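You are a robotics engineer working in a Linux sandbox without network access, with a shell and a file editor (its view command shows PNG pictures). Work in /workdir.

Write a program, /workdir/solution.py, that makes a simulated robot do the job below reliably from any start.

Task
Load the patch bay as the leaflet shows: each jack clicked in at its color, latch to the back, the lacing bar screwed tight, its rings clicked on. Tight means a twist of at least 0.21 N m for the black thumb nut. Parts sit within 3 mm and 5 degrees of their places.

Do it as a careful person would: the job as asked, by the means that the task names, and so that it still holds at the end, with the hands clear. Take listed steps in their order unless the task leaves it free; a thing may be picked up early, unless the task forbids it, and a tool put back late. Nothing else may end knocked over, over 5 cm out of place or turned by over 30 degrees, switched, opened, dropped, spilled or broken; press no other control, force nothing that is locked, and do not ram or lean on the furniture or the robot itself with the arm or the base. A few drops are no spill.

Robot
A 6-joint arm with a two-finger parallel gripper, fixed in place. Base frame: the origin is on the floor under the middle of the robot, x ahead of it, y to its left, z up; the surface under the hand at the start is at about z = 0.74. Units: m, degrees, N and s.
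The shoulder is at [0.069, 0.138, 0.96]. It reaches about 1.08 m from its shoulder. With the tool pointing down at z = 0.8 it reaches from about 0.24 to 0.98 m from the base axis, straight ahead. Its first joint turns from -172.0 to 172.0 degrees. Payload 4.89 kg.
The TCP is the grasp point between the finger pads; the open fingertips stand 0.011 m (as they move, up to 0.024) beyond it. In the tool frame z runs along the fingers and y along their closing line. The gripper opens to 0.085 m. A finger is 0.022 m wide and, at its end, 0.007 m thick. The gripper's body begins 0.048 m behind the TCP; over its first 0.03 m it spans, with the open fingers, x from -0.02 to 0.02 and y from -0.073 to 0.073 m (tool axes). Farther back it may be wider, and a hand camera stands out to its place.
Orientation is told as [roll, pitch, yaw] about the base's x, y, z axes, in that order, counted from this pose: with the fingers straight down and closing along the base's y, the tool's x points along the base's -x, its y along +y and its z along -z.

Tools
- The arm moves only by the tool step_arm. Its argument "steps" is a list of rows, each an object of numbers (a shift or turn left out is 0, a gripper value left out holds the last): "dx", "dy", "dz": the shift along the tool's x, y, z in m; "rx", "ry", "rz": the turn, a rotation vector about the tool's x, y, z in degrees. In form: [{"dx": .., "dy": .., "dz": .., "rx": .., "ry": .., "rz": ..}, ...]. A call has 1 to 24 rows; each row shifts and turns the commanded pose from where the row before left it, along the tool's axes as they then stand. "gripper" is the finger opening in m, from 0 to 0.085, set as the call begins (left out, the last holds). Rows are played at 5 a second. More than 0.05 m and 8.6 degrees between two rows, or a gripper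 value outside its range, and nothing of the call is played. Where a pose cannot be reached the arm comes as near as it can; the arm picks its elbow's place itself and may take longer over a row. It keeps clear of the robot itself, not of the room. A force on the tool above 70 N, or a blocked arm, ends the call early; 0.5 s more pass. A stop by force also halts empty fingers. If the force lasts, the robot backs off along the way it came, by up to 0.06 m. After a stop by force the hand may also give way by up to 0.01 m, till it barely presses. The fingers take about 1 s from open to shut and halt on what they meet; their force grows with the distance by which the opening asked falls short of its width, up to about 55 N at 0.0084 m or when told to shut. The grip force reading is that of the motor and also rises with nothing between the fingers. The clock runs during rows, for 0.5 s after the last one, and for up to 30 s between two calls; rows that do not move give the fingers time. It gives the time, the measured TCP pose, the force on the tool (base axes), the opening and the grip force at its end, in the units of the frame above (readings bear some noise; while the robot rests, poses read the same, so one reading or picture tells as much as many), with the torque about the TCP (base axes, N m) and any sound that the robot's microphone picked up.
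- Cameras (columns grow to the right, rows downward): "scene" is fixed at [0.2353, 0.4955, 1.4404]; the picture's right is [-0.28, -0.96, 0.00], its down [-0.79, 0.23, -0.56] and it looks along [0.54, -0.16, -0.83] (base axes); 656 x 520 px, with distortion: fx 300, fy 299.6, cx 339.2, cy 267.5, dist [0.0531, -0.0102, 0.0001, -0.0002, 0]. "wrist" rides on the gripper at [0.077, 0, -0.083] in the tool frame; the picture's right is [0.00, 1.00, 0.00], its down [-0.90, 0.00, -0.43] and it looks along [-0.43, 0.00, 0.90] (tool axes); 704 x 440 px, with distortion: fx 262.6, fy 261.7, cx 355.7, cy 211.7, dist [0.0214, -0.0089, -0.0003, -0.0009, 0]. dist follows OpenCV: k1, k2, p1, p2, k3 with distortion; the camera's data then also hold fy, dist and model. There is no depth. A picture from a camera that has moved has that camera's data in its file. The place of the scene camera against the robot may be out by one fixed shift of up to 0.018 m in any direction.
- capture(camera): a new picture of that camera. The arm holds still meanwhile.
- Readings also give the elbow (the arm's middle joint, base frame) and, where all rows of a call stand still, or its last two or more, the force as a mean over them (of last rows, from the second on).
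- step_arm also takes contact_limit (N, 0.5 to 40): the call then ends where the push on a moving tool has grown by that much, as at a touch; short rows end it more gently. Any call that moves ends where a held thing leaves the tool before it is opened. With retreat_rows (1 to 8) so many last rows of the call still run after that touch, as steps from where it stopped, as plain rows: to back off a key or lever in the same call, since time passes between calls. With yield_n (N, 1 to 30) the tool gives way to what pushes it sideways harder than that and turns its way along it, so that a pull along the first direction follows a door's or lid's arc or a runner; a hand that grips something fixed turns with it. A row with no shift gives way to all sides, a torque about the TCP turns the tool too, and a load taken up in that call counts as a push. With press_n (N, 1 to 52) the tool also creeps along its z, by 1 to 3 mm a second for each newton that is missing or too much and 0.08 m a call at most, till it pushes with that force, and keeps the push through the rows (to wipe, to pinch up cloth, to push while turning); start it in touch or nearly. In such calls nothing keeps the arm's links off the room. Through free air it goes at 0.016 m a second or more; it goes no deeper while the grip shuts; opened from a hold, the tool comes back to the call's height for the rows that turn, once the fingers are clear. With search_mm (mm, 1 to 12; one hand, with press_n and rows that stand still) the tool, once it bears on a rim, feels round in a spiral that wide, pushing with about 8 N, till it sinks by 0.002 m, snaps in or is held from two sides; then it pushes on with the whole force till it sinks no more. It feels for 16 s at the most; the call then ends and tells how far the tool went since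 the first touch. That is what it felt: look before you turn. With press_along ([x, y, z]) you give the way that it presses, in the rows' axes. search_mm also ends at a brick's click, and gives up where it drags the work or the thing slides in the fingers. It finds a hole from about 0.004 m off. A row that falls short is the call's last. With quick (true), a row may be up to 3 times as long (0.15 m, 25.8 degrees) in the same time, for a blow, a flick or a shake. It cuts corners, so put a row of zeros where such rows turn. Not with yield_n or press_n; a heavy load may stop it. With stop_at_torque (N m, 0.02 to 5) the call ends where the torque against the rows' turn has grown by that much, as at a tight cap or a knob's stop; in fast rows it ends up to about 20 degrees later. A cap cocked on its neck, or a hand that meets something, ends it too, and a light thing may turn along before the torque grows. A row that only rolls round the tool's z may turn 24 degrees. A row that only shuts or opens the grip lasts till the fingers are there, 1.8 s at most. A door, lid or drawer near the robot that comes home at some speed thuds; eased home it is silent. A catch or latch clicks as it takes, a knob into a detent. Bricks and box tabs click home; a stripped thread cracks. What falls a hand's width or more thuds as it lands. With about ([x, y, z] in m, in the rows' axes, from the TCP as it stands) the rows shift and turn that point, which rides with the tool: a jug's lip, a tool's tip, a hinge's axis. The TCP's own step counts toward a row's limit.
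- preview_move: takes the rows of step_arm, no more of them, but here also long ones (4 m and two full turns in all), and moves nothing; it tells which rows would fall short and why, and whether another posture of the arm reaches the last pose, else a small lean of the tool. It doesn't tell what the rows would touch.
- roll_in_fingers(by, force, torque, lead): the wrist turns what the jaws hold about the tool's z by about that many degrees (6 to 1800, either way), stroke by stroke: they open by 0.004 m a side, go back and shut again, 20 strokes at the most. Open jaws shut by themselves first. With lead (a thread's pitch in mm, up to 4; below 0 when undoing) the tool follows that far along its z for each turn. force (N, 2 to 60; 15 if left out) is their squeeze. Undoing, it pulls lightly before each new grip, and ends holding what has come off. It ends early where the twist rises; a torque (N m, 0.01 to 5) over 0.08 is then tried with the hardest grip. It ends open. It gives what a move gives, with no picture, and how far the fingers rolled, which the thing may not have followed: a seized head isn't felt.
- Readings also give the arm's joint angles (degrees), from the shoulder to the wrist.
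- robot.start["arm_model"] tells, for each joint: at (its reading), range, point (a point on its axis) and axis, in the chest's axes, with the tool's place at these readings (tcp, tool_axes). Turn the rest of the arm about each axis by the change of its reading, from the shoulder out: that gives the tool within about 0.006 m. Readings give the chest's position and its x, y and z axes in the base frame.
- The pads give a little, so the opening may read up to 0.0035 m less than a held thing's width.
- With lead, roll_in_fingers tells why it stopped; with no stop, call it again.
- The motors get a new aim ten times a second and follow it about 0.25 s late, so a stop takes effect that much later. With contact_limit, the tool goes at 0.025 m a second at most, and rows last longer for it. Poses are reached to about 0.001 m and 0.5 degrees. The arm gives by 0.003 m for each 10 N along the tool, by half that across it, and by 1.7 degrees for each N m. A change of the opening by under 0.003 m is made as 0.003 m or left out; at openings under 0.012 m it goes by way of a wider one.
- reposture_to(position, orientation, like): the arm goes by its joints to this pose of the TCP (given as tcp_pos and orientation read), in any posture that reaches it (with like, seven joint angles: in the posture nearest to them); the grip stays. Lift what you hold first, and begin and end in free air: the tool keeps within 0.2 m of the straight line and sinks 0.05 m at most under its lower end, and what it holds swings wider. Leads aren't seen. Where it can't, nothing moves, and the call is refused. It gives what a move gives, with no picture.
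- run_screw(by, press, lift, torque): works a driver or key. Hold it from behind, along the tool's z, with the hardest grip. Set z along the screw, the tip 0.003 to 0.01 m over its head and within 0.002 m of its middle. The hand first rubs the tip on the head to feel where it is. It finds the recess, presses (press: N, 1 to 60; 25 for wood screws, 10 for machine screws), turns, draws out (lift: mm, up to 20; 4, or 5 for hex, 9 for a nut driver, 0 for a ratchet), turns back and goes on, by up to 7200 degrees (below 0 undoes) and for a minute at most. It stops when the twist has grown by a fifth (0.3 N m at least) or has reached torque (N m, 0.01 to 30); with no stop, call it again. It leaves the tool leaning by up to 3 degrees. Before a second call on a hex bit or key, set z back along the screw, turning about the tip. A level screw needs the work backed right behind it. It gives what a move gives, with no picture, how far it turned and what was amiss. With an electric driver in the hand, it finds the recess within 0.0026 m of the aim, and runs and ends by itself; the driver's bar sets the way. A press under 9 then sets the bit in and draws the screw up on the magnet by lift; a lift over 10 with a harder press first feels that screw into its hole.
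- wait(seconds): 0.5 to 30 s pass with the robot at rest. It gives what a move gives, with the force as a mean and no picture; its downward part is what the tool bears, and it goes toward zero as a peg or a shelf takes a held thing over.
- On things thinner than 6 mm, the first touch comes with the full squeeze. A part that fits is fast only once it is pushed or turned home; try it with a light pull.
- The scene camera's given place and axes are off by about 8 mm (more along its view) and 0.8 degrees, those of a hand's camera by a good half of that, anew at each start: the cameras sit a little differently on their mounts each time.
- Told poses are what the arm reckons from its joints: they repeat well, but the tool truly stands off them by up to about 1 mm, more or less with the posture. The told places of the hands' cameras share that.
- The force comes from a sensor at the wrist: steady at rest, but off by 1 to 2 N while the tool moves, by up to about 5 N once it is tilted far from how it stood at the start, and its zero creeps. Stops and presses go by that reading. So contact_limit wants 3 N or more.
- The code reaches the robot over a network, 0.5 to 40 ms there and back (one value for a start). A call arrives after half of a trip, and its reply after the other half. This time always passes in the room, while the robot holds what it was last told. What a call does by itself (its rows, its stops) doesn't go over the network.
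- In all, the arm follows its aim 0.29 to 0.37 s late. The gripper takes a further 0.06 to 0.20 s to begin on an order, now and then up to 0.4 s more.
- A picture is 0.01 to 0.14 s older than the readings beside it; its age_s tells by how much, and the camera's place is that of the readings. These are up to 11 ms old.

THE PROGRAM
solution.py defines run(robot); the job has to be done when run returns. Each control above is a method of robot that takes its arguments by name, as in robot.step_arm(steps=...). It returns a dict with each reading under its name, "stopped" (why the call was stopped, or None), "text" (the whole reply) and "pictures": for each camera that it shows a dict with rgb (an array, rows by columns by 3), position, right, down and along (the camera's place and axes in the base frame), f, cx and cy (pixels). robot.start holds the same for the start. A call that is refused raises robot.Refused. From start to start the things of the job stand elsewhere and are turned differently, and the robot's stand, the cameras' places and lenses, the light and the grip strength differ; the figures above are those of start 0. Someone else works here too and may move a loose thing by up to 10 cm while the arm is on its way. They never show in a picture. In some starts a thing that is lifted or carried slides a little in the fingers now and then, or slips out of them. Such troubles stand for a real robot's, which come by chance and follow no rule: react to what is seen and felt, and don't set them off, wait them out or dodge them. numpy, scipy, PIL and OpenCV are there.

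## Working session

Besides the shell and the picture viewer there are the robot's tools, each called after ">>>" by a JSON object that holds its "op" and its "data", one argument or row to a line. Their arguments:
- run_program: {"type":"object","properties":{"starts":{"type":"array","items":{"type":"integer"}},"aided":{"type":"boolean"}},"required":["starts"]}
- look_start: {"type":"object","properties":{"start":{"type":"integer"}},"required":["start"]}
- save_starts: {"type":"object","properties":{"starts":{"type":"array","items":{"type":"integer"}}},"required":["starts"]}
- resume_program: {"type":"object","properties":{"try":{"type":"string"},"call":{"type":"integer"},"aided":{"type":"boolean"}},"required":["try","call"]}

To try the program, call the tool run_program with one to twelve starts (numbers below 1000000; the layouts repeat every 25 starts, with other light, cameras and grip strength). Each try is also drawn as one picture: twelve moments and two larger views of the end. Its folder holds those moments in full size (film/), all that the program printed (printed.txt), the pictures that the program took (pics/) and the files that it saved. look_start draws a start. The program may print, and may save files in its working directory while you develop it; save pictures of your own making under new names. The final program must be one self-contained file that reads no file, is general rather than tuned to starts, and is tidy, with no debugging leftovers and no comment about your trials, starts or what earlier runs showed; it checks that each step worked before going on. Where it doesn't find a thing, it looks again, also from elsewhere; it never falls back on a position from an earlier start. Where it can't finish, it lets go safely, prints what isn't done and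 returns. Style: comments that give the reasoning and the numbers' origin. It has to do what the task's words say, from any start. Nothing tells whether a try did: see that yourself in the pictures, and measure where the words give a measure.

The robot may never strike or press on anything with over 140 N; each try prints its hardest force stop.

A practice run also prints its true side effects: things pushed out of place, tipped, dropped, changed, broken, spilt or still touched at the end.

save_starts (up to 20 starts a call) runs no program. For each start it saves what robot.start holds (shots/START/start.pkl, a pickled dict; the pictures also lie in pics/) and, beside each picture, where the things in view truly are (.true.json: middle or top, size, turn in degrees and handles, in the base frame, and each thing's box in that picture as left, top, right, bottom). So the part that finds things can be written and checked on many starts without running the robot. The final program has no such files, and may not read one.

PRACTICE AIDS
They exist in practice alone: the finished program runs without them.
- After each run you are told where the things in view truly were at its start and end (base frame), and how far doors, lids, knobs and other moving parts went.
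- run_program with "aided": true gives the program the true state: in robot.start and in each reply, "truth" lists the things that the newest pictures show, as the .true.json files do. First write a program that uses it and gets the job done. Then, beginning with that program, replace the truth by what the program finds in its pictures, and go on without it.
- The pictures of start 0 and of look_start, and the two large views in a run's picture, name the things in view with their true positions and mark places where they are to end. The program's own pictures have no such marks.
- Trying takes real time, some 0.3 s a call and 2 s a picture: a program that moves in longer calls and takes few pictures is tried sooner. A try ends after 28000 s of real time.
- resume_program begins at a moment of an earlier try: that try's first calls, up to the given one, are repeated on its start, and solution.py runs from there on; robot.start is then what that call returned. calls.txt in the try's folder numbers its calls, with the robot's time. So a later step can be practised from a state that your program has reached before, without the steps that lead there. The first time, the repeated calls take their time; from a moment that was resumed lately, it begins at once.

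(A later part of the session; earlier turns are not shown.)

```bash
cd /workdir; cat src/p3*.py src/p4*.py
```

```text
# ------------------------------------------------------------------------------------ pictures

# Colours are judged by log(R/G) and log(B/G) relative to the table's wood, which takes out the
# light, the camera's cast and the shadows. In that plane each plastic lies along a ray from the
# wood: the ray's direction and tolerance, and how far out a pixel is surely of that colour.
HUES = {"red": (15, 27, 0.32), "orange": (-47, 29, 0.32), "yellow": (-94, 17, 0.30),
        "green": (193, 40, 0.28), "blue": (120, 24, 0.58)}
GREY = heading(118)[:2]     # white, cream, metal and black lie on blue's ray, at 0.1 to 0.4


def log_colour(rgb, floor=1):
    logs = np.log(cv2.GaussianBlur(np.float32(rgb), (0, 0), 0.6) + floor)
    return logs[..., ::2] - logs[..., 1:2], logs.mean(2)


def wood_colour(views):
    """The wood's chroma: the warmest of the large, even areas in the pictures."""
    chroma = np.vstack([log_colour(v.rgb)[0][v.clear & (v.rgb.min(2) > 40)] for v in views])
    counts, reds, blues = np.histogram2d(*chroma.T, bins=100, range=[(-1, 1), (-1, 1)])
    counts = cv2.blur(counts, (5, 5)) * 25 / len(chroma)
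    peaks = np.argwhere((counts > 0.06) & (counts == cv2.dilate(counts, np.ones((7, 7)))))
    i, j = max(peaks, key=lambda peak: peak[0] - peak[1])
    return np.median(chroma[np.abs(chroma - (reds[i], blues[j])).max(1) < 0.07], axis=0)


def grown(mask, pixels):
    size = 2 * int(pixels) + 1
    return cv2.dilate(np.float32(mask), cv2.getStructuringElement(cv2.MORPH_ELLIPSE, (size, size)))


def peak(scores):
    """The best score of a map, and its place (column, row) to a fraction of a cell."""
    _, best, _, (col, row) = cv2.minMaxLoc(scores)
    place = np.array([col, row], float)
    for k, (line, i) in enumerate(((scores[row], col), (scores[:, col], row))):
        if 0 < i < len(line) - 1:
            place[k] += (line[i - 1] - line[i + 1]) / (2 * (line[i - 1] + line[i + 1]) - 4 * best - 1e-9)
    return best, place


class View:
    """One wrist picture, freed of the lens's distortion, with the camera's place."""

    def __init__(self, picture, tool, opening, mount):
        self.lens = np.array([[picture["f"], 0, picture["cx"]],
                              [0, picture.get("fy", picture["f"]), picture["cy"]], [0, 0, 1]])
        self.size = picture["rgb"].shape[1::-1]
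        maps = cv2.initUndistortRectifyMap(self.lens, np.array(picture.get("dist", [0.0] * 5)),
                                           None, self.lens, self.size, cv2.CV_32FC1)
        self.rgb = cv2.remap(picture["rgb"], *maps, cv2.INTER_CUBIC,
                             borderMode=cv2.BORDER_REPLICATE)
        self.told = Frame(np.transpose([picture[k] for k in ("right", "down", "along")]),
                          1000 * np.array(picture["position"]))
        self.tool, self.opening = tool, opening
        self.set_mount(mount)

    def set_mount(self, mount):
        """Applies the camera's offset from its told place, and marks what the hand hides."""
        self.camera = self.told @ mount
        tip, gap = fingertip(self.opening), self.opening / 2
        edge = [(PAD_HALF + 6, tip + 8), (PAD_HALF, tip), (-PAD_HALF, tip), (-PAD_HALF, tip - 30)]
        slot = self.project(self.tool @ ([(x, 1 - gap, z) for x, z in edge]
                                         + [(x, gap - 1, z) for x, z in edge[::-1]]))
        self.rows = int(slot[[1, -2], 1].min()) - 5
        clear = np.zeros(self.size[::-1], np.uint8)
        clear[:self.rows] = 1       # the rows above the fingertips, and the slot between the fingers
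        self.clear = cv2.fillPoly(clear, [np.int32(np.round(slot))], 1) > 0

    def project(self, points, camera=None):
        camera = camera or self.camera
        rays = (np.asarray(points, float) - camera.origin) @ camera.axes @ self.lens.T
        return rays[..., :2] / np.maximum(rays[..., 2:], 1)

    def on_plane(self, pixel, height):
        ray = self.camera.axes @ np.linalg.solve(self.lens, np.r_[pixel, 1])
        return self.camera.origin + ray * (height - self.camera.origin[2]) / min(ray[2], -1e-3)

    def pixel_size(self, point):
        return max((point - self.camera.origin) @ self.camera.axes[:, 2], 1) / self.lens[0, 0]

    def shows(self, points):
        """Whether all the points lie in the part of the picture that the hand leaves free."""
        pixels = np.int32(np.clip(self.project(points), -1, 1e4)).reshape(-1, 2)
        return bool((pixels > 2).all() and (pixels < np.array(self.size) - 2).all()
                    and self.clear[pixels[:, 1], pixels[:, 0]].all())

    def coarseness(self, point):
        """How poorly the view tells a place on the table: far off and slanting is poor."""
        sight = self.camera.origin - point
        return (sight @ sight) / max(sight[2], 1) / self.lens[0, 0]

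    def covered(self, solids, margin=2):
        """The pixels that these convex solids cover, with a margin of some pixels."""
        mask = np.zeros(self.size[::-1], np.uint8)
        for solid in solids:
            # What reaches behind the camera is cut off 20 mm in front of it.
            depths = (solid - self.camera.origin) @ self.camera.axes[:, 2] - 20
            front, back = np.flatnonzero(depths > 0), np.flatnonzero(depths <= 0)
            cuts = [solid[i] + (solid[j] - solid[i]) * depths[i] / (depths[i] - depths[j])
                    for i in front for j in back]
            if len(front):
                pixels = np.round(self.project(np.vstack([solid[front], *cuts])))
                cv2.fillConvexPoly(mask, cv2.convexHull(np.int32(pixels)), 1)
        return grown(mask, margin) > 0

    def flatten(self, image, frame, half, cell):
        """An image as it falls on a frame's x-y plane: columns along x and rows along y."""
        xs, ys = (np.arange(-round(h / cell), round(h / cell) + 1) * cell for h in half)
        pixels = self.project(frame @ np.dstack([*np.meshgrid(xs, ys), np.zeros((len(ys), len(xs)))]))
        return cv2.remap(np.float32(image), np.float32(np.clip(pixels, -9, 9999)), None,
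                         cv2.INTER_LINEAR)

    def sort_colours(self, wood):
        """Gives each pixel its share, 0 to 1, of each colour class."""
        balanced = self.rgb * np.float32(np.exp([-wood[0], 0, -wood[1]]))
        # The floor of 6 grey levels keeps the grain in dark places from passing for colour.
        chroma, light = log_colour(balanced, floor=6)
        near = self.clear & (np.abs(chroma).max(2) < 0.07)

        def local_wood(values):     # sheen and shade change slowly across the table
            small = [cv2.GaussianBlur(cv2.resize(np.float32(v), None, fx=1 / 8, fy=1 / 8,
                                                 interpolation=cv2.INTER_AREA), (0, 0), 4)
                     for v in (values * near, near)]
            overall = np.median(values[near]) if near.any() else np.median(values)
            return cv2.resize((small[0] + 0.01 * overall) / (small[1] + 0.01), self.size)

        if near.sum() > 2000:
            chroma = chroma - np.dstack([local_wood(chroma[..., k]) for k in (0, 1)])
        light = light - local_wood(light)
        strength = np.linalg.norm(chroma, axis=2)
        hue = np.degrees(np.arctan2(chroma[..., 1], chroma[..., 0]))
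        shares = {}
        for name, (direction, tolerance, sure) in HUES.items():
            own = strength * (np.abs(wrap(hue - direction)) < tolerance)
            core = grown(own * (own > sure), 2)
            # An edge pixel mixes plastic and wood, so its colour is set against its neighbours'.
            shares[name] = (core > 0) * np.minimum(own / (0.75 * np.clip(core, sure, 0.9)), 1)
        plain = grown(sum(shares.values()) > 0.5, 1) == 0
        # A nut's sheen reaches 0.47 below the wood's log brightness, a spacer's shade 0.3.
        grey, darkness = chroma @ GREY * plain, ramp(-light, 0.28, 0.48)
        shares["pale"] = ramp(grey / np.clip(grown(grey, 2), 0.16, 0.35), 0.2, 0.8) * (1 - darkness)
        shares["dark"] = np.maximum(ramp(grey, 0.035, 0.13) * darkness,
                                    ramp(-light, 0.65, 1.05) * plain)
        shares["wood"] = np.clip(1 - sum(shares.values()), 0, 1)
        shares["brass"] = shares["yellow"] + shares["orange"]
        self.shares = {name: np.float16(share) for name, share in shares.items()}

    def share(self, *names):
        """These classes' share of each pixel that the hand leaves free."""
        return sum(np.float32(self.shares[name]) for name in names) * self.clear


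# ---------------------------------------------------------------------- finding the fixed things

def best_layout(view, plane, zones, reach, angles, cell):
    """Slides and turns a layout over a level plane; gives its best score and its frame there.

    A zone is (map, weight, x, y, length, depth): the map's mean over that rectangle counts with
    that weight.
    """
    extent = max(math.hypot(abs(x) + dx / 2, abs(y) + dy / 2) for _, _, x, y, dx, dy in zones)
    maps = {id(z[0]): z[0] for z in zones}
    maps = {k: view.flatten(m, plane, (reach + extent,) * 2, cell) for k, m in maps.items()}
    size, inner = next(iter(maps.values())).shape, round(reach / cell)
    middle, results = size[0] // 2, []
    for angle in angles:
        warp = cv2.getRotationMatrix2D((middle, middle), angle, 1)
        turned = {k: cv2.warpAffine(m, warp, size) for k, m in maps.items()}
        total = 0
        for image, weight, x, y, length, depth in zones:
            mean = cv2.blur(turned[id(image)], (int(length / cell) | 1, int(depth / cell) | 1))
            total = total + weight * cv2.getRectSubPix(mean, (2 * inner + 1,) * 2,
                                                       (middle + x / cell, middle + y / cell))
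        score, place = peak(total)
        axes = turn(UP, angle)
        results.append((score, plane @ Frame(axes, axes @ np.r_[(place - inner) * cell, 0])))
    return max(results, key=lambda result: result[0])


def strip_colours(view, panel):
    """The kind of jack that each cell asks for; None unless those are the jacks that there are."""
    names = []
    for x in CELLS:
        plane = panel @ Frame(origin=(x, 0, STRIP_TOP))
        names.append(max(JACK_ORDER, key=lambda name: view.flatten(
            view.shares[KINDS[name][1]], plane, (8, 7), 1).mean()))
    return names if all(names.count(name) == KINDS[name][2] for name in JACK_ORDER) else None


def spot_panel(view, floor):
    """The panel's rough frame, by its look: a coloured strip with a dark plate behind it."""
    colour = view.share("blue", "yellow", "red", "green")
    dark, wood = view.share("dark"), view.share("wood")
    zones = [(colour, 1, 0, 0, 288, 18), (wood, 0.6, 0, -24, 288, 14), (dark, 0.5, 0, 37, 280, 24),
             (wood, 0.4, -160, 0, 24, 14), (wood, 0.4, 160, 0, 24, 14)]
    plane = Frame(origin=view.on_plane((view.size[0] / 2, view.rows / 2), floor + STRIP_TOP))
    _, frame = best_layout(view, plane, zones, 330, range(0, 360, 5), 5)
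    _, frame = best_layout(view, frame, zones, 30, np.arange(-5, 5.5), 2)
    panel = frame.moved(-STRIP_TOP * UP)
    return panel if view.shows(panel @ STRIP) and strip_colours(view, panel) else None


FINE = 0.3      # mm per pixel of the flattened strip; a cell's pitch is a whole number of these


def strip_picture(view, panel):
    return view.flatten(view.rgb, panel @ Frame(origin=(0, 0, STRIP_TOP)), (165, 24), FINE)


def strip_marks(view, panel, sample, reach):
    """Where the sample's cells show in a view, as rows of (x on the strip, column, row)."""
    flat, marks, slack = strip_picture(view, panel), [], round(reach / FINE)
    for x in CELLS:
        # The patch spans the cell with its number, and a little of the neighbours' colours.
        middle, size = np.array(flat.shape[1::-1]) // 2 + (round(x / FINE), 0), np.array([89, 65])
        patch = cv2.getRectSubPix(sample, size.tolist(), middle.tolist())
        around = cv2.getRectSubPix(flat, (size + 2 * slack).tolist(), middle.tolist())
        score, place = peak(cv2.matchTemplate(around, patch, cv2.TM_CCOEFF_NORMED))
        plane = panel @ Frame(origin=np.r_[(place - slack) * FINE + (x, 0), STRIP_TOP])
        if score > 0.8 and np.abs(place - slack).max() < slack and view.shows(plane @ box(13, 10, 0)):
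            marks.append((x, *view.project(plane.origin)))
    return np.reshape(marks, (-1, 3))


def strip_offset(sample):
    """The strip's frame within the sample, by the dark borders round its cells."""
    smooth, steps = cv2.GaussianBlur(sample, (0, 0), 1.5), np.arange(-15, 16)
    # A border has two edges about 2 mm apart; the second blur melts them into one.
    dy, dx = (cv2.GaussianBlur(np.linalg.norm(slope, axis=2), (0, 0), 1.2 / FINE)
              for slope in np.gradient(smooth, axis=(0, 1)))
    row, column = np.array(dx.shape) // 2
    side, end, half = (round(length / FINE) for length in (PITCH, STRIP_DEPTH / 2, 6 * PITCH))
    along = sum(dx[row - 25:row + 26, column + k * side + steps].sum(0) for k in range(-6, 7))
    shifts = []
    for first in (column - half, column):
        across = sum(dy[row + k * end + steps, first:first + half].sum(1) for k in (-1, 1))
        shifts.append((peak(np.add.outer(across, along))[1] - 15) * FINE)
    skew = bearing(shifts[1] - shifts[0] + (6 * PITCH, 0))
    return Frame(turn(UP, skew), np.r_[np.mean(shifts, axis=0), 0])


def calibrate(views, panel):
    """Fits the camera's mount and the panel's frame to views of the strip from several sides.

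    The camera sits some 5 mm and 0.5 degrees off its told place, while the parts need 1 mm.
    """
    def frames(values):
        return (Frame(turn(values[:3], 1), values[3:6]),
                Frame(turn(UP, panel.yaw + values[6]), panel.origin + values[7:10]))

    def misses(values):
        mount, frame = frames(values)
        # The sample's scale is free, since it is only as true as the height it was made for.
        points = [frame @ (np.outer(m[:, 0] * (1 + values[10] / 150), X) + STRIP_TOP * UP) for m in marks]
        return np.concatenate([(view.project(p, view.told @ mount) - m[:, 1:]).ravel()
                               for view, p, m in zip(views, points, marks)])

    def sample(shown):
        whole = [strip_picture(view, panel) for view in shown if view.shows(panel @ STRIP)]
        if not whole:
            raise Trouble("no view shows the whole colour strip")
        return np.median(whole, axis=0)

    # At first only the first view can serve as the sample, as the others don't yet agree with it.
    for shown, reach in ((views[:1], 11), (views, 6), (views, 3), (views, 3)):
        panel = panel @ strip_offset(sample(shown))
        cells = sample(shown)
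        marks = [strip_marks(view, panel, cells, reach) for view in views]
        if sum(len(m) >= 6 for m in marks) < 5:
            raise Trouble("too few views show the colour strip")
        fit = least_squares(misses, np.zeros(11), loss="soft_l1", f_scale=0.4)
        mount, panel = frames(fit.x)
        for view in views:
            view.set_mount(mount)
    if np.median(np.abs(fit.fun)) > 0.3:        # a sound fit misses by 0.1 pixels
        raise Trouble("the views of the colour strip do not agree")
    return mount, panel @ strip_offset(sample(views))


def table_edge(views, panel):
    """The table's outline: the hull of the patch of wood on which the panel stands."""
    cell, half = 10, 1100
    wood, seen = np.zeros((2, 2 * half // cell + 1, 2 * half // cell + 1))
    for view in views:
        # Slanting rays count for less: along them, the gap to the next table is hidden.
        offsets = np.mgrid[-half:half + 1:cell, -half:half + 1:cell][::-1].transpose(1, 2, 0)
        eye = panel.inverse() @ view.camera.origin
        steep = ramp(np.linalg.norm(offsets - eye[:2], axis=2) / eye[2], 1.7, 0.5)
        wood += steep * view.flatten(view.share("wood"), panel, (half, half), cell)
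        seen += steep * view.flatten(view.clear, panel, (half, half), cell)
    solid = cv2.morphologyEx(np.uint8(wood > 0.6 * seen + 0.01), cv2.MORPH_OPEN, np.ones((5, 5)))
    _, labels = cv2.connectedComponents(solid)
    near = labels[half // cell - 30:half // cell + 30, half // cell - 30:half // cell + 30]
    if not near.any():
        raise Trouble("no table shows round the panel")
    cells = np.argwhere(labels == np.bincount(near[near > 0]).argmax())[:, ::-1] * cell - half
    return cv2.convexHull(np.float32((panel @ np.c_[cells, np.zeros(len(cells))])[:, :2]))


def spot_leaflet(view, panel):
    """The leaflet's frame and a score, by the corners and the lower edge of its white sheet."""
    pale, wood = view.share("pale"), view.share("wood")
    zones = [(pale, 1, 0, 9, 400, 10), (wood, 1, 0, -9, 400, 10)]
    for side in (-1, 1):
        zones += [(pale, 0.25, side * (LEAFLET_HALF - 14), 10, 16, 12),
                  (wood, 0.25, side * (LEAFLET_HALF + 18), 6, 16, 12)]
    return best_layout(view, panel @ Frame(origin=(0, 240, 0)), zones, 260, range(-30, 31, 2), 4)


def spot_bar(view, plane, reach, angles):
    """The bar's frame and a score, by its look: a pale band with wood round it."""
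    pale, wood = view.share("pale"), view.share("wood")
    zones = [(pale, 1, 0, 0, 350, 10)]
    for side in (-1, 1):
        zones += [(wood, 0.3, 0, side * 15, 350, 8), (wood, 0.2, side * 187, 0, 10, 10)]
    score, frame = best_layout(view, plane.moved(BAR.high[2] * UP), zones, reach, angles, 3)
    return score, frame.moved(-BAR.high[2] * UP)


def dark_dot(view, plane, radius, reach):
    """The middle of a dark dot on a light face, near the plane's origin; None if none shows."""
    cell = 0.25
    if not view.shows(plane @ box(radius + reach, radius + reach, 0)):
        return None
    rim, inner = round((radius + 2.2) / cell), round(reach / cell)
    flat = view.flatten(view.rgb[..., 2], plane, ((rim + inner) * cell,) * 2, cell)
    distance = np.hypot(*np.mgrid[-rim:rim + 1, -rim:rim + 1]) * cell
    score, place = peak(cv2.matchTemplate(flat, np.float32(ramp(distance, radius - 1, radius + 1)),
                                          cv2.TM_CCOEFF_NORMED))
    return plane @ np.r_[(place - inner) * cell, 0] if score > 0.6 else None


# ---------------------------------------------------------------------- finding the loose parts

class Outline:
    """Compares a part's outline with the colours of a picture, in a window round a point."""

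    def __init__(self, view, name, point, usable, doubt=0.15):
        self.view, (self.shape, colour, _) = view, KINDS[name]
        self.grain = view.pixel_size(point)
        self.radius = np.linalg.norm(self.shape.high - self.shape.low) / 2
        corners = view.project(point + box(*[0.8 * self.radius + 6] * 3))
        self.corner = np.clip(corners.min(0), 0, np.array(view.size) - 8).astype(int)
        far = np.clip(corners.max(0), self.corner + 8, view.size).astype(int)
        window = np.s_[self.corner[1]:far[1], self.corner[0]:far[0]]
        layers = [colour, "brass"] if self.shape.brass else [colour]
        self.share = np.float32(np.dstack([view.shares[layer][window] for layer in layers]))
        self.wood = np.float32(view.shares["wood"][window][..., None])
        # Only its own colours speak for the part and only wood against it. Anything else may be
        # its dark mouth, a shaded face or a thing in front of it, and counts little.
        known = np.minimum(self.share.sum(2, keepdims=True) + self.wood, 1)
        self.weight = np.float32((doubt + (1 - doubt) * known) * usable[window][..., None])
        self.splits = np.cumsum([len(piece) for piece in self.shape.pieces])[:-1]

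    def draw(self, frame, fine=4):
        """The part as it would show, drawn oversize and then shrunk for smooth edges."""
        shape, (rows, columns, layers) = self.shape, self.share.shape
        pixels = (self.view.project(frame @ shape.points) - self.corner + 0.5) * fine - 0.5
        pieces = np.split(np.int32(np.clip(pixels * 16, -1e6, 1e6)), self.splits)
        paints = [(255, 0)] * (len(pieces) - shape.brass) + [(0, 255)] * shape.brass
        # Brass sits on one end of a part, and is drawn last when that end faces the camera.
        facing = (frame.inverse() @ self.view.camera.origin - shape.middle)[2] \
            * (shape.pieces[-1].mean(0) - shape.middle)[2] > 0
        image = np.zeros((rows * fine, columns * fine, layers), np.uint8)
        for piece, paint in list(zip(pieces, paints))[::1 if facing else -1]:
            cv2.fillConvexPoly(image, cv2.convexHull(piece), paint, shift=4)
        image = cv2.resize(image, (columns, rows), interpolation=cv2.INTER_AREA)
        return cv2.GaussianBlur(np.float32(image) / 255, (0, 0), 0.7).reshape(self.share.shape)

    def misses(self, frame):
        return (np.sqrt(self.weight) * (self.draw(frame) - self.share)).ravel()

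    def cost(self, frame):
        """The area, in square mm, by which outline and colour disagree."""
        return float((self.misses(frame) ** 2).sum()) * self.grain ** 2

    def match(self, frame):
        """Overlap over union in and closely round the outline; 0 if most of it is hidden."""
        drawn = self.draw(frame)
        weight = self.weight * grown(drawn.sum(2) > 0.5, 1 + 3 / self.grain)[..., None]
        if (self.weight * drawn).sum() < 0.45 * drawn.sum() + 1:
            return 0.0
        return float((weight * np.minimum(drawn, self.share)).sum()
                     / (weight * np.maximum(drawn, self.share)).sum())

    def bare(self, frame):
        """Whether plain table shows over most of the outline, so that the part is not there."""
        drawn = self.draw(frame)
        return (drawn * self.weight * self.wood).sum() > 0.55 * drawn.sum() + 1

    def surrounded(self, frame):
        """The share of wood in a band round the outline."""
        drawn = self.draw(frame).sum(2) > 0.5
        band = grown(drawn, 2 + 6 / self.grain) > grown(drawn, 1 + 2 / self.grain)
        return float(self.wood[band].sum() / max(band.sum(), 1))

    def refine(self, frame, slides=(X, Y), spins=(UP,), others=()):
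        """Gauss-Newton over these shifts and turns, with the outlines in other views if given."""
        def misses(start, units):
            trial = nudged(start, units)
            return np.concatenate([outline.misses(trial) for outline in (self, *others)])

        def nudged(start, units):       # a unit of each is about half a pixel
            for axis, amount in zip(spins, units[len(slides):]):
                start = start.turned(axis, amount * 45 * self.grain / self.radius,
                                     start @ self.shape.middle)
            return start.moved(0.5 * self.grain * units[:len(slides)] @ np.array(slides))

        # Turning a round part about its own axis changes nothing.
        spins = [axis for axis in spins if self.shape.period or abs(axis @ frame.axes[:, 2]) < 0.9]
        count = len(slides) + len(spins)
        for _ in range(10):
            slopes = np.array([misses(frame, u / 2) - misses(frame, -u / 2) for u in np.eye(count)])
            units = np.linalg.solve(slopes @ slopes.T + 0.3 * np.eye(count),
                                    -slopes @ misses(frame, np.zeros(count)))
            frame = nudged(frame, np.clip(units, -4, 4))
            if np.abs(units).max() < 0.15:
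                break
        return frame

    def search(self, point, floor):
        """Tries every way of lying and every heading near a point, and gives the best frame."""
        shape, view, slack = self.shape, self.view, round(9 / self.grain)
        gain = cv2.copyMakeBorder(self.weight * (2 * self.share - 1), *[slack] * 4, cv2.BORDER_CONSTANT)
        pixel, found = view.project(point), []
        for index, rest in enumerate(shape.rests):
            tries = []
            for angle in range(0, (shape.period or 1) if abs(rest[2, 2]) > 0.5 else 360, 12):
                frame = resting(shape, turn(UP, angle) @ rest, point, floor)
                middle = frame @ shape.middle
                drawn = self.draw(frame.moved(view.on_plane(pixel, middle[2]) - middle), 2)
                score, place = peak(cv2.matchTemplate(gain, drawn, cv2.TM_CCORR))
                tries.append((score, angle, frame.moved(view.on_plane(pixel + place - slack, middle[2]) - middle)))
            tries.sort(key=lambda t: -t[0])
            # An outline also fits fairly well end for end, so the best other heading is kept too.
            rival = [t for t in tries if abs(wrap(t[1] - tries[0][1])) > 50][:1]
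            # The ways of lying that come only from a fall have to fit better, the more so from afar.
            extra = 12 * self.grain ** 3 * (index >= shape.usual)
            found += [(extra - score * self.grain ** 2, extra, frame) for score, _, frame in tries[:1] + rival]
        fits = [(extra, self.refine(frame)) for _, extra, frame in sorted(found, key=lambda f: f[0])[:4]]
        return min(fits, key=lambda fit: fit[0] + self.cost(fit[1]))[1]
```

```bash
cd /workdir; cat src/p5*.py
```

```text
# ------------------------------------------------------------------------- what is on the table

# The colour that gives a part away, and the kinds that it may then be. Pale and dark come last,
# as the coloured parts have pale and dark spots of their own.
CLUES = [(colour, [colour]) for colour in ("blue", "red", "green")] + [
    ("orange", ["ring"]), ("pale", ["cream", "spacer"]), ("yellow", ["yellow"]), ("dark", ["nut"])]
GOOD_MATCH = 0.6    # true parts overlap their outlines by 0.7 to 0.95
BAR_SCORE = 1.6     # of 2 for a band that is all pale with all wood round it


def patches(view, mask, height):
    """The middles of those patches in a mask that could be parts; it takes them out of the mask."""
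    while mask.any():
        depth = cv2.distanceTransform(np.uint8(grown(mask, 1)), cv2.DIST_L2, 3) * mask
        if depth.max() < 3:     # only slivers are left
            return
        centre, pixels = np.array(cv2.minMaxLoc(depth)[3]), np.argwhere(mask)[:, ::-1]
        grain = view.pixel_size(view.on_plane(centre, height))
        for _ in range(3):      # drift to the middle of what lies within a part's size
            near = pixels[np.linalg.norm(pixels - centre, axis=1) < max(27 / grain, 8)]
            centre = near.mean(0)
        mask[near[:, 1], near[:, 0]] = False
        sight = view.camera.origin - view.on_plane(centre, height)
        # From more than 52 degrees off plumb, a standing and a lying part look alike.
        if len(near) * grain ** 2 > 90 and math.hypot(*sight[:2]) < 1.3 * sight[2]:
            yield centre


class Bench:
    """What is known of the table and of the things on it."""

    def __init__(self, panel, views, colours=()):
        self.panel, self.floor, self.colours = panel, panel.origin[2], colours
        self.loose, self.fitted = [], []
        self.mirages = []       # places at the edge where a table leg has passed for a part
        self.edge = table_edge(views, panel)
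        score, leaflet = max((spot_leaflet(view, panel) for view in views), key=lambda f: f[0])
        if score < 2.1:     # of 3 for a sheet that is all white
            raise Trouble("the leaflet does not show")
        # A wall stands along that edge of the table which lies behind the panel.
        angle = cv2.minAreaRect(self.edge)[2]
        axes = turn(UP, panel.yaw + (angle - panel.yaw + 45) % 90 - 45)
        wall = Frame(axes, axes[:, 1] * (self.edge[:, 0] @ axes[:2, 1]).max() + self.floor * UP)
        self.leaflet = leaflet @ LEAFLET[0], LEAFLET[1]
        self.fixtures = [(panel, corners) for corners in (BOARD, PLATE, *STUD_BOXES)] + [
            self.leaflet, (wall, box(1500, (0, 500), (0, 1500)))]

    def inside(self, place):
        """How far inside the table's edge a place lies."""
        return cv2.pointPolygonTest(self.edge, (float(place[0]), float(place[1])), True)

    def lacking(self, name):
        """How many parts of a kind are neither fitted nor on the list; below 0 if too many are."""
        return KINDS[name][2] - sum(part.name == name for part in self.loose + self.fitted)

    def gaps(self, points, without=None):
        """Each point's distance from the nearest thing, all taken as boxes; below 0 inside one."""
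        solids = self.fixtures + [p.solid for p in self.loose + self.fitted if p is not without]
        return np.min([distances(solid, points) for solid in solids], axis=0)

    def off_board(self, points):
        return distances((self.panel, BOARD), points).min()

    def usable(self, view):
        """The pixels in which small parts on the table can be told from everything else."""
        grain = view.pixel_size(view.on_plane((view.size[0] / 2, view.rows / 2), self.floor))
        # What is grey and wider than any part is the floor or the wall.
        wide = cv2.morphologyEx(np.uint8(view.shares["pale"] + view.shares["dark"] > 0.5),
                                cv2.MORPH_OPEN, np.ones((int(42 / grain) | 1,) * 2))
        solids = [(self.panel, STRIP)] + self.fixtures[1:-1] + [p.solid for p in self.fitted] + [
            part.solid for part in self.loose if part.astray or part.name == "bar"]
        return view.clear & ~view.covered([f @ c for f, c in solids]) & (grown(wide, 2) == 0)

    def notice(self, view):
        """Updates the small parts on the table from a view, and gives those that it shows well."""
        usable, seen = self.usable(view), []
        known = [p for p in self.loose if p.name != "bar" and not p.astray and view.shows(p.middle)]
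        areas = {part: view.covered([part.points]) for part in known}
        for part in known:
            others = sum((areas[p] & ~areas[part] for p in known if p is not part), 0) > 0
            outline = Outline(view, part.name, part.middle, usable & np.logical_not(others))
            gain = part.coarseness / view.coarseness(part.middle)
            if outline.bare(part.frame):
                self.loose.remove(part)
            elif gain < 0.8:        # an earlier view has shown it better
                usable &= ~areas[part]
            elif (gain < 1.3 or part.placed) and view.shows(part.points):
                frame = outline.refine(part.frame)
                if outline.match(frame) > GOOD_MATCH + 0.12:
                    part.frame, part.coarseness = frame, view.coarseness(part.middle)
                    usable &= ~view.covered([part.points])
                    seen.append(part)
        for colour, names in CLUES:
            names = [n for n in names if sum(p.name == n for p in self.fitted) < KINDS[n][2]]
            left = (view.shares[colour] > 0.5) & usable
            for pixel in patches(view, left, self.floor + 10) if names else ():
                if part := self.identify(view, names, view.on_plane(pixel, self.floor + 10), usable):
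                    usable &= ~view.covered([part.points])
                    left &= usable
                    rivals = [p for p in self.loose
                              if p.name != "bar" and level_distance(p.middle, part.middle) < 16]
                    if all(part.coarseness < 1.25 * p.coarseness for p in rivals):
                        self.loose = [p for p in self.loose if p not in rivals] + [part]
                        seen.append(part)
        return seen

    def identify(self, view, names, place, usable):
        """The part of one of these kinds that best fits the picture near a place, if any does."""
        coarseness, best, least = view.coarseness(place), None, GOOD_MATCH
        if self.inside(place) < -15 or coarseness > 1 and any(
                level_distance(place, mirage) < 30 for mirage in self.mirages):
            return None
        for name in names:
            outline = Outline(view, name, place, usable)
            part = Part(name, outline.search(place, self.floor), coarseness)
            # Things beyond the edge have the floor on most sides; the hull is 10 mm too small.
            on_table = self.inside(part.middle) > -7 or outline.surrounded(part.frame) > 0.45
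            if on_table and outline.match(part.frame) > least and view.shows(part.points) \
                    and self.off_board(part.points) > -1 - 2 * coarseness:
                best, least = part, outline.match(part.frame)
        return best

    def unexplained(self, view, name):
        """The pixels in which no known thing has the colour of this kind of part."""
        colour = KINDS[name][1]
        solids = [p.points for p in self.loose + self.fitted if KINDS[p.name][1] == colour]
        solids += [self.panel @ (CELL + x * X)
                   for x, cell in zip(CELLS, self.colours) if KINDS[cell][1] == colour]
        solids += [self.panel @ PLATE] * (colour == "dark") + [self.leaflet[0] @ self.leaflet[1]]
        return view.clear & ~view.covered(solids)

    def strays(self, view, name):
        """The pixels at which a part of this kind may be lying on or next to the panel."""
        left = (view.shares[KINDS[name][1]] > 0.5) & self.unexplained(view, name)
        return [pixel for pixel in patches(view, left, self.floor + PLATE_TOP)
                if self.off_board(view.on_plane(pixel, self.floor + 12)) < 40]

    def locate(self, name, views):
        """A part on or next to the panel, from two views, which tell how high it lies."""
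        heights = self.floor + np.arange(5, 125, 2)
        for pixels in itertools.product(*(self.strays(view, name) for view in views)):
            ends = np.array([[v.on_plane(p, z) for v, p in zip(views, pixels)] for z in heights])
            apart = np.linalg.norm(ends[:, 0] - ends[:, 1], axis=1)
            if apart.min() > 9:     # the two rays do not meet
                continue
            place = ends[apart.argmin()].mean(0)
            outlines = [Outline(view, name, place, self.unexplained(view, name)) for view in views]
            frames = [one.refine(one.search(place, place[2] - 10), np.eye(3), np.eye(3), [other])
                      for one, other in (outlines, outlines[::-1])]
            frame = min(frames, key=lambda frame: sum(o.cost(frame) for o in outlines))
            note("locate", place.round(), [round(o.match(frame), 2) for o in outlines], (self.panel.inverse() @ (frame @ KINDS[name][0].middle)).round(1), frame.axes[:, 2].round(2))
            if min(outline.match(frame) for outline in outlines) > GOOD_MATCH - 0.1:
                return Part(name, frame, astray=True)
        return None

    def notice_bar(self, views):
        """Sets the bar's rough place from the view that shows it best."""
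        self.loose = [part for part in self.loose if part.name != "bar"]
        fits = []
        for view in views:
            plane = Frame(origin=view.on_plane((view.size[0] / 2, view.rows / 2), self.floor))
            _, frame = spot_bar(view, plane, 260, range(0, 180, 3))
            fits.append(spot_bar(view, frame, 20, np.arange(-2, 2.1, 0.5)))
        score, frame = max(fits, key=lambda fit: fit[0])
        if score > BAR_SCORE:
            self.loose.append(Part("bar", frame))


# ------------------------------------------------------------------------------------ planning

APPROACH = 45       # the last stretch to a grasp is felt; from there the tips clear the tallest part
CRUISE = 52         # hand and load cross the table this high, over any part that has been moved


@dataclass(eq=False)
class Grasp:
    purpose: str        # "fit" the part, "stand" it up, or just "shift" it to a better place
    pose: np.ndarray
    width: float
    held: Part          # the part in the tool's frame
    tilt: float         # the hand's pitch when it lets go
    drawback: float = 0
    opening: int = 0
    end: np.ndarray = None      # the pose in which it lets go


class Planner:
    """Finds grasps, free spots and routes that keep clear of what is on the bench."""

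    def __init__(self, arm, bench):
        self.arm, self.bench = arm, bench
        self.failed = []        # poses of grasps that did not work; others are tried before them

    def room(self, poses, opening, load=None, without=None, height=1):
        """The least gap that arm, hand and load keep; -inf if out of reach or below that height."""
        hand = hand_model(round(opening))
        cargo = load.frame @ load.shape.lattice if load else np.zeros((0, 3))
        centres, radii = [], []
        for pose in poses:
            links, tool = self.arm.links(pose), tool_frame(pose)
            if links is None:
                return -math.inf
            centres += [tool @ hand[:, :3], links[:, :3], tool @ cargo]
            radii += [hand[:, 3], links[:, 3], np.full(len(cargo), -2)]     # a load may touch down
        centres, radii = np.vstack(centres), np.concatenate(radii)
        if (centres[:, 2] - radii).min() < self.bench.floor + height:
            return -math.inf
        return (self.bench.gaps(centres, without) - np.maximum(radii, 0)).min()

    def route(self, goal, load):
        """Poses from the hand's to a goal: straight if it is near, else up, across and down."""
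        start, opening = self.arm.pose, self.arm.opening
        need = min(12, self.room([start], opening, load) - 1, self.room([goal], opening, load) - 1)
        if np.linalg.norm((goal - start)[:3]) < 80 and np.linalg.norm((goal - start)[3:]) < 25 \
                and self.room(between([start, goal], 8, 3), opening, load) > max(need, 1):
            return [goal]
        for level in self.bench.floor + np.arange(60, 400, 20):
            for slack in (0, 60, 150):
                # Nothing overhangs, so straight up is safe; the arm may have to draw in, though.
                ends = [self.raised(pose, level, slack) for pose in (start, goal)]
                across = self.arm.swing(*ends)
                climbs = [between([pose, end], 15, 5) for pose, end in zip((start, goal), ends)
                          if level_distance(pose, end) > 1]
                if self.room(between([across[0], *across], 20, 6), opening, load, height=CRUISE) > 14 \
                        and all(self.room(climb, opening, load) > max(need, 3) for climb in climbs):
                    # The arm follows late and would cut the corners, so it dwells in them.
                    up, down = (3 * int(np.abs(end - pose).max() > 1) for pose, end in zip((start, goal), ends))
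                    return across[:1] * up + across[1:-1] + across[-1:] * down + [goal]
        raise Trouble("there is no free way for the hand")

    def raised(self, pose, level, slack):
        """The pose lifted to a level, and moved towards the middle of the arm's reach as needed."""
        radius, azimuth = self.arm.radius(pose), self.arm.azimuth(pose)
        for step in range(slack, slack + 200, 10):
            lifted = self.arm.around(radius + np.clip(600 - radius, -step, step), azimuth,
                                     max(pose[2], level), *pose[3:])
            if self.arm.links(lifted) is not None:
                break
        return lifted

    def viewpoint(self, point, distance, yaw, pitch):
        """The pose from which a point shows in the middle of the rows above the fingertips."""
        sight = self.arm.camera + distance * turn(Y, -13) @ UP
        return self.arm.unwound(np.r_[point - tool_axes(yaw, pitch) @ sight, yaw, pitch])

    def grasps(self, part, purpose, thorough=False):
        """The grasps that serve a purpose, whether or not there is room for them."""
        shape, axes, lying = part.shape, part.frame.axes, part.uprightness == 0
        if purpose != "shift" and (part.astray or (purpose == "fit") != (part.uprightness == 1)):
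            return
        across = bearing(np.cross(axes[:, 2], UP) if lying else axes[:, 1])
        any_way = part.astray and shape is not BAR or not (shape.period or lying)
        step = 15 if any_way else 90 if purpose == "shift" else 180
        pitches = {"fit": (0,), "stand": (45, -45, 37, -37, 53, -53, 32, 58),
                   "shift": (0, 15, -15, 30, -30, 45, -45)[:5 if part.astray else 7]}[purpose]
        # Where room is short, a part is shifted by one end, or by its upper half if it is astray.
        slides = (0, 0.22, -0.22) if purpose == "shift" and (thorough or part.astray) else (0,)
        lifts = (0, 6, 12) if part.astray else (0,)
        for yaw, pitch, slide, lift in itertools.product(np.arange(0, 360, step) + across + 90,
                                                         pitches, slides, lifts):
            line, tilt = heading(yaw + 90), pitch
            if purpose == "stand":      # a quarter turn about the closing line brings its top up
                tilt -= math.degrees(math.atan2(axes[:, 2] @ heading(yaw), axes[2, 2])) if lying \
                    else math.copysign(90, pitch)
            length, width, height = np.ptp(part.points @ turn(UP, yaw), axis=0)
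            # The fingertips' middle: its lower corner keeps 2 mm off the table, and a tilted
            # hand holds 3 mm short so that the other corner clears the table after the turn.
            rise = lift + max(2 + PAD_HALF * abs(math.sin(math.radians(pitch))),
                              shape.tip * (part.uprightness == 1))
            if abs(tilt) > 60 or width > 50 or lift and rise > height - 6:
                continue
            tips = part.frame @ np.r_[shape.middle[:2], shape.waist]
            tips += line * ((part.middle - tips) @ line)
            tips += (3 * np.sign(pitch) + slide * length) * heading(yaw)
            tips[2] = part.points[:, 2].min() + rise
            pose = self.arm.unwound(backed(np.r_[tips, yaw, pitch], fingertip(width)))
            held = Part(part.name, tool_frame(pose).inverse() @ part.frame, astray=part.astray)
            # In mm of room: 5 degrees of tilt cost 1, as does a camera that hangs low.
            drawback = abs(abs(pitch) - 45 * (purpose == "stand")) / 5 + (pitch < 0) \
                + 12 * abs(slide) + lift / 3 + width / 3 * part.astray
            yield Grasp(purpose, pose, width, held, tilt, drawback)

    def open_grasps(self, part, purpose, need):
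        """Those grasps that have room, each with the widest opening that has; the best first."""
        found = []
        for grasp in self.grasps(part, purpose, thorough=need < 3):
            way = [backed(grasp.pose, d) for d in (0, 8, 16, 30, APPROACH)]
            if self.arm.links(shifted(grasp.pose, 20 * UP)) is None:
                continue
            for play in (6, 3.5, 2):
                grasp.opening = round(grasp.width + 2 * play)
                room = self.room(way, grasp.opening, without=part)
                if room >= need:
                    repeats = sum(np.abs(grasp.pose - pose).max() < 6 for pose in self.failed)
                    grasp.drawback += 10 * repeats - min(room, 6) - play \
                        + abs(grasp.pose[3] - self.arm.pose[3]) / 60
                    found.append(grasp)
                if room >= need or room < -5:
                    break
        return sorted(found, key=lambda grasp: grasp.drawback)

    def fitting(self, held, goal, yaw):
        """The pose that brings a held part to its goal with room, nearest to a yaw; or None."""
        if held.frame.axes[2, 2] > -0.9:        # it is not upright in a hand that points down
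            return None
        poses, opening = [], np.ptp(held.points[:, 1]) + 7
        for angle in range(0, 360, held.shape.period or 30):
            tool = goal @ Frame(turn(UP, angle)) @ held.frame.inverse()
            pose = self.arm.unwound(np.r_[tool.origin, tool.yaw, 0])
            if self.room([shifted(pose, d * UP) for d in (0, 15, 30, 60)], opening) > 1:
                poses.append(pose)
        return min(poses, key=lambda pose: abs(pose[3] - yaw), default=None)

    def free_spot(self, grasp, goal, part=None):
        """A pose in which to let go on the table, so that the part can be taken further from there."""
        bench, held = self.bench, grasp.held
        spots = bench.panel @ np.array([(x, y, 10) for x in range(-700, 701, 20) for y in range(-400, 301, 20)])
        gaps = bench.gaps(spots, without=part)
        costs = [(level_distance(spot, grasp.pose) + 0.5 * level_distance(spot, goal.origin) - 4 * min(gap, 65), spot)
                 for spot, gap in zip(spots, gaps)
                 if gap > 40 and 420 < self.arm.radius(spot) < 820 and bench.inside(spot) > 60]
        for _, spot in sorted(costs, key=lambda cost: cost[0])[:300:3]:
            yaws = self.arm.azimuth(spot) - 10 + np.arange(-150, 151, 30)
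            for yaw in sorted(yaws, key=lambda yaw: abs(yaw - grasp.pose[3])):
                axes = tool_axes(yaw, grasp.tilt)
                laid = Part(held.name, resting(held.shape, axes @ held.frame.axes, spot, bench.floor))
                pose = np.r_[laid.frame.origin - axes @ held.frame.origin, yaw, grasp.tilt]
                if self.room([pose, shifted(pose, 40 * UP)], grasp.width + 12, held, part) > 12 \
                        and self.room([backed(pose, APPROACH)], grasp.width + 12, None, part) > 12 \
                        and self.leads_on(laid, goal, part):
                    return pose
        return None

    def leads_on(self, laid, goal, part):
        """Whether a part that is laid down like this can be stood up or fitted next."""
        purpose = "fit" if laid.uprightness == 1 else "stand"
        return any(abs(grasp.pose[4]) in (0, 45) and grasp.pose[4] >= 0
                   and self.room([grasp.pose, backed(grasp.pose, 2 * APPROACH)], grasp.width + 12, None, part) > 6
                   for grasp in self.grasps(laid, purpose))

    def plan(self, part, goal, need, purposes=("fit", "stand", "shift")):
        """The grasp that gets a part furthest towards its goal, with the pose that it ends in."""
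        for purpose in purposes:
            for grasp in self.open_grasps(part, purpose, need)[:4]:
                grasp.end = self.fitting(grasp.held, goal, grasp.pose[3]) if purpose == "fit" \
                    else self.free_spot(grasp, goal, part)
                if grasp.end is not None:
                    return grasp
        return None
```

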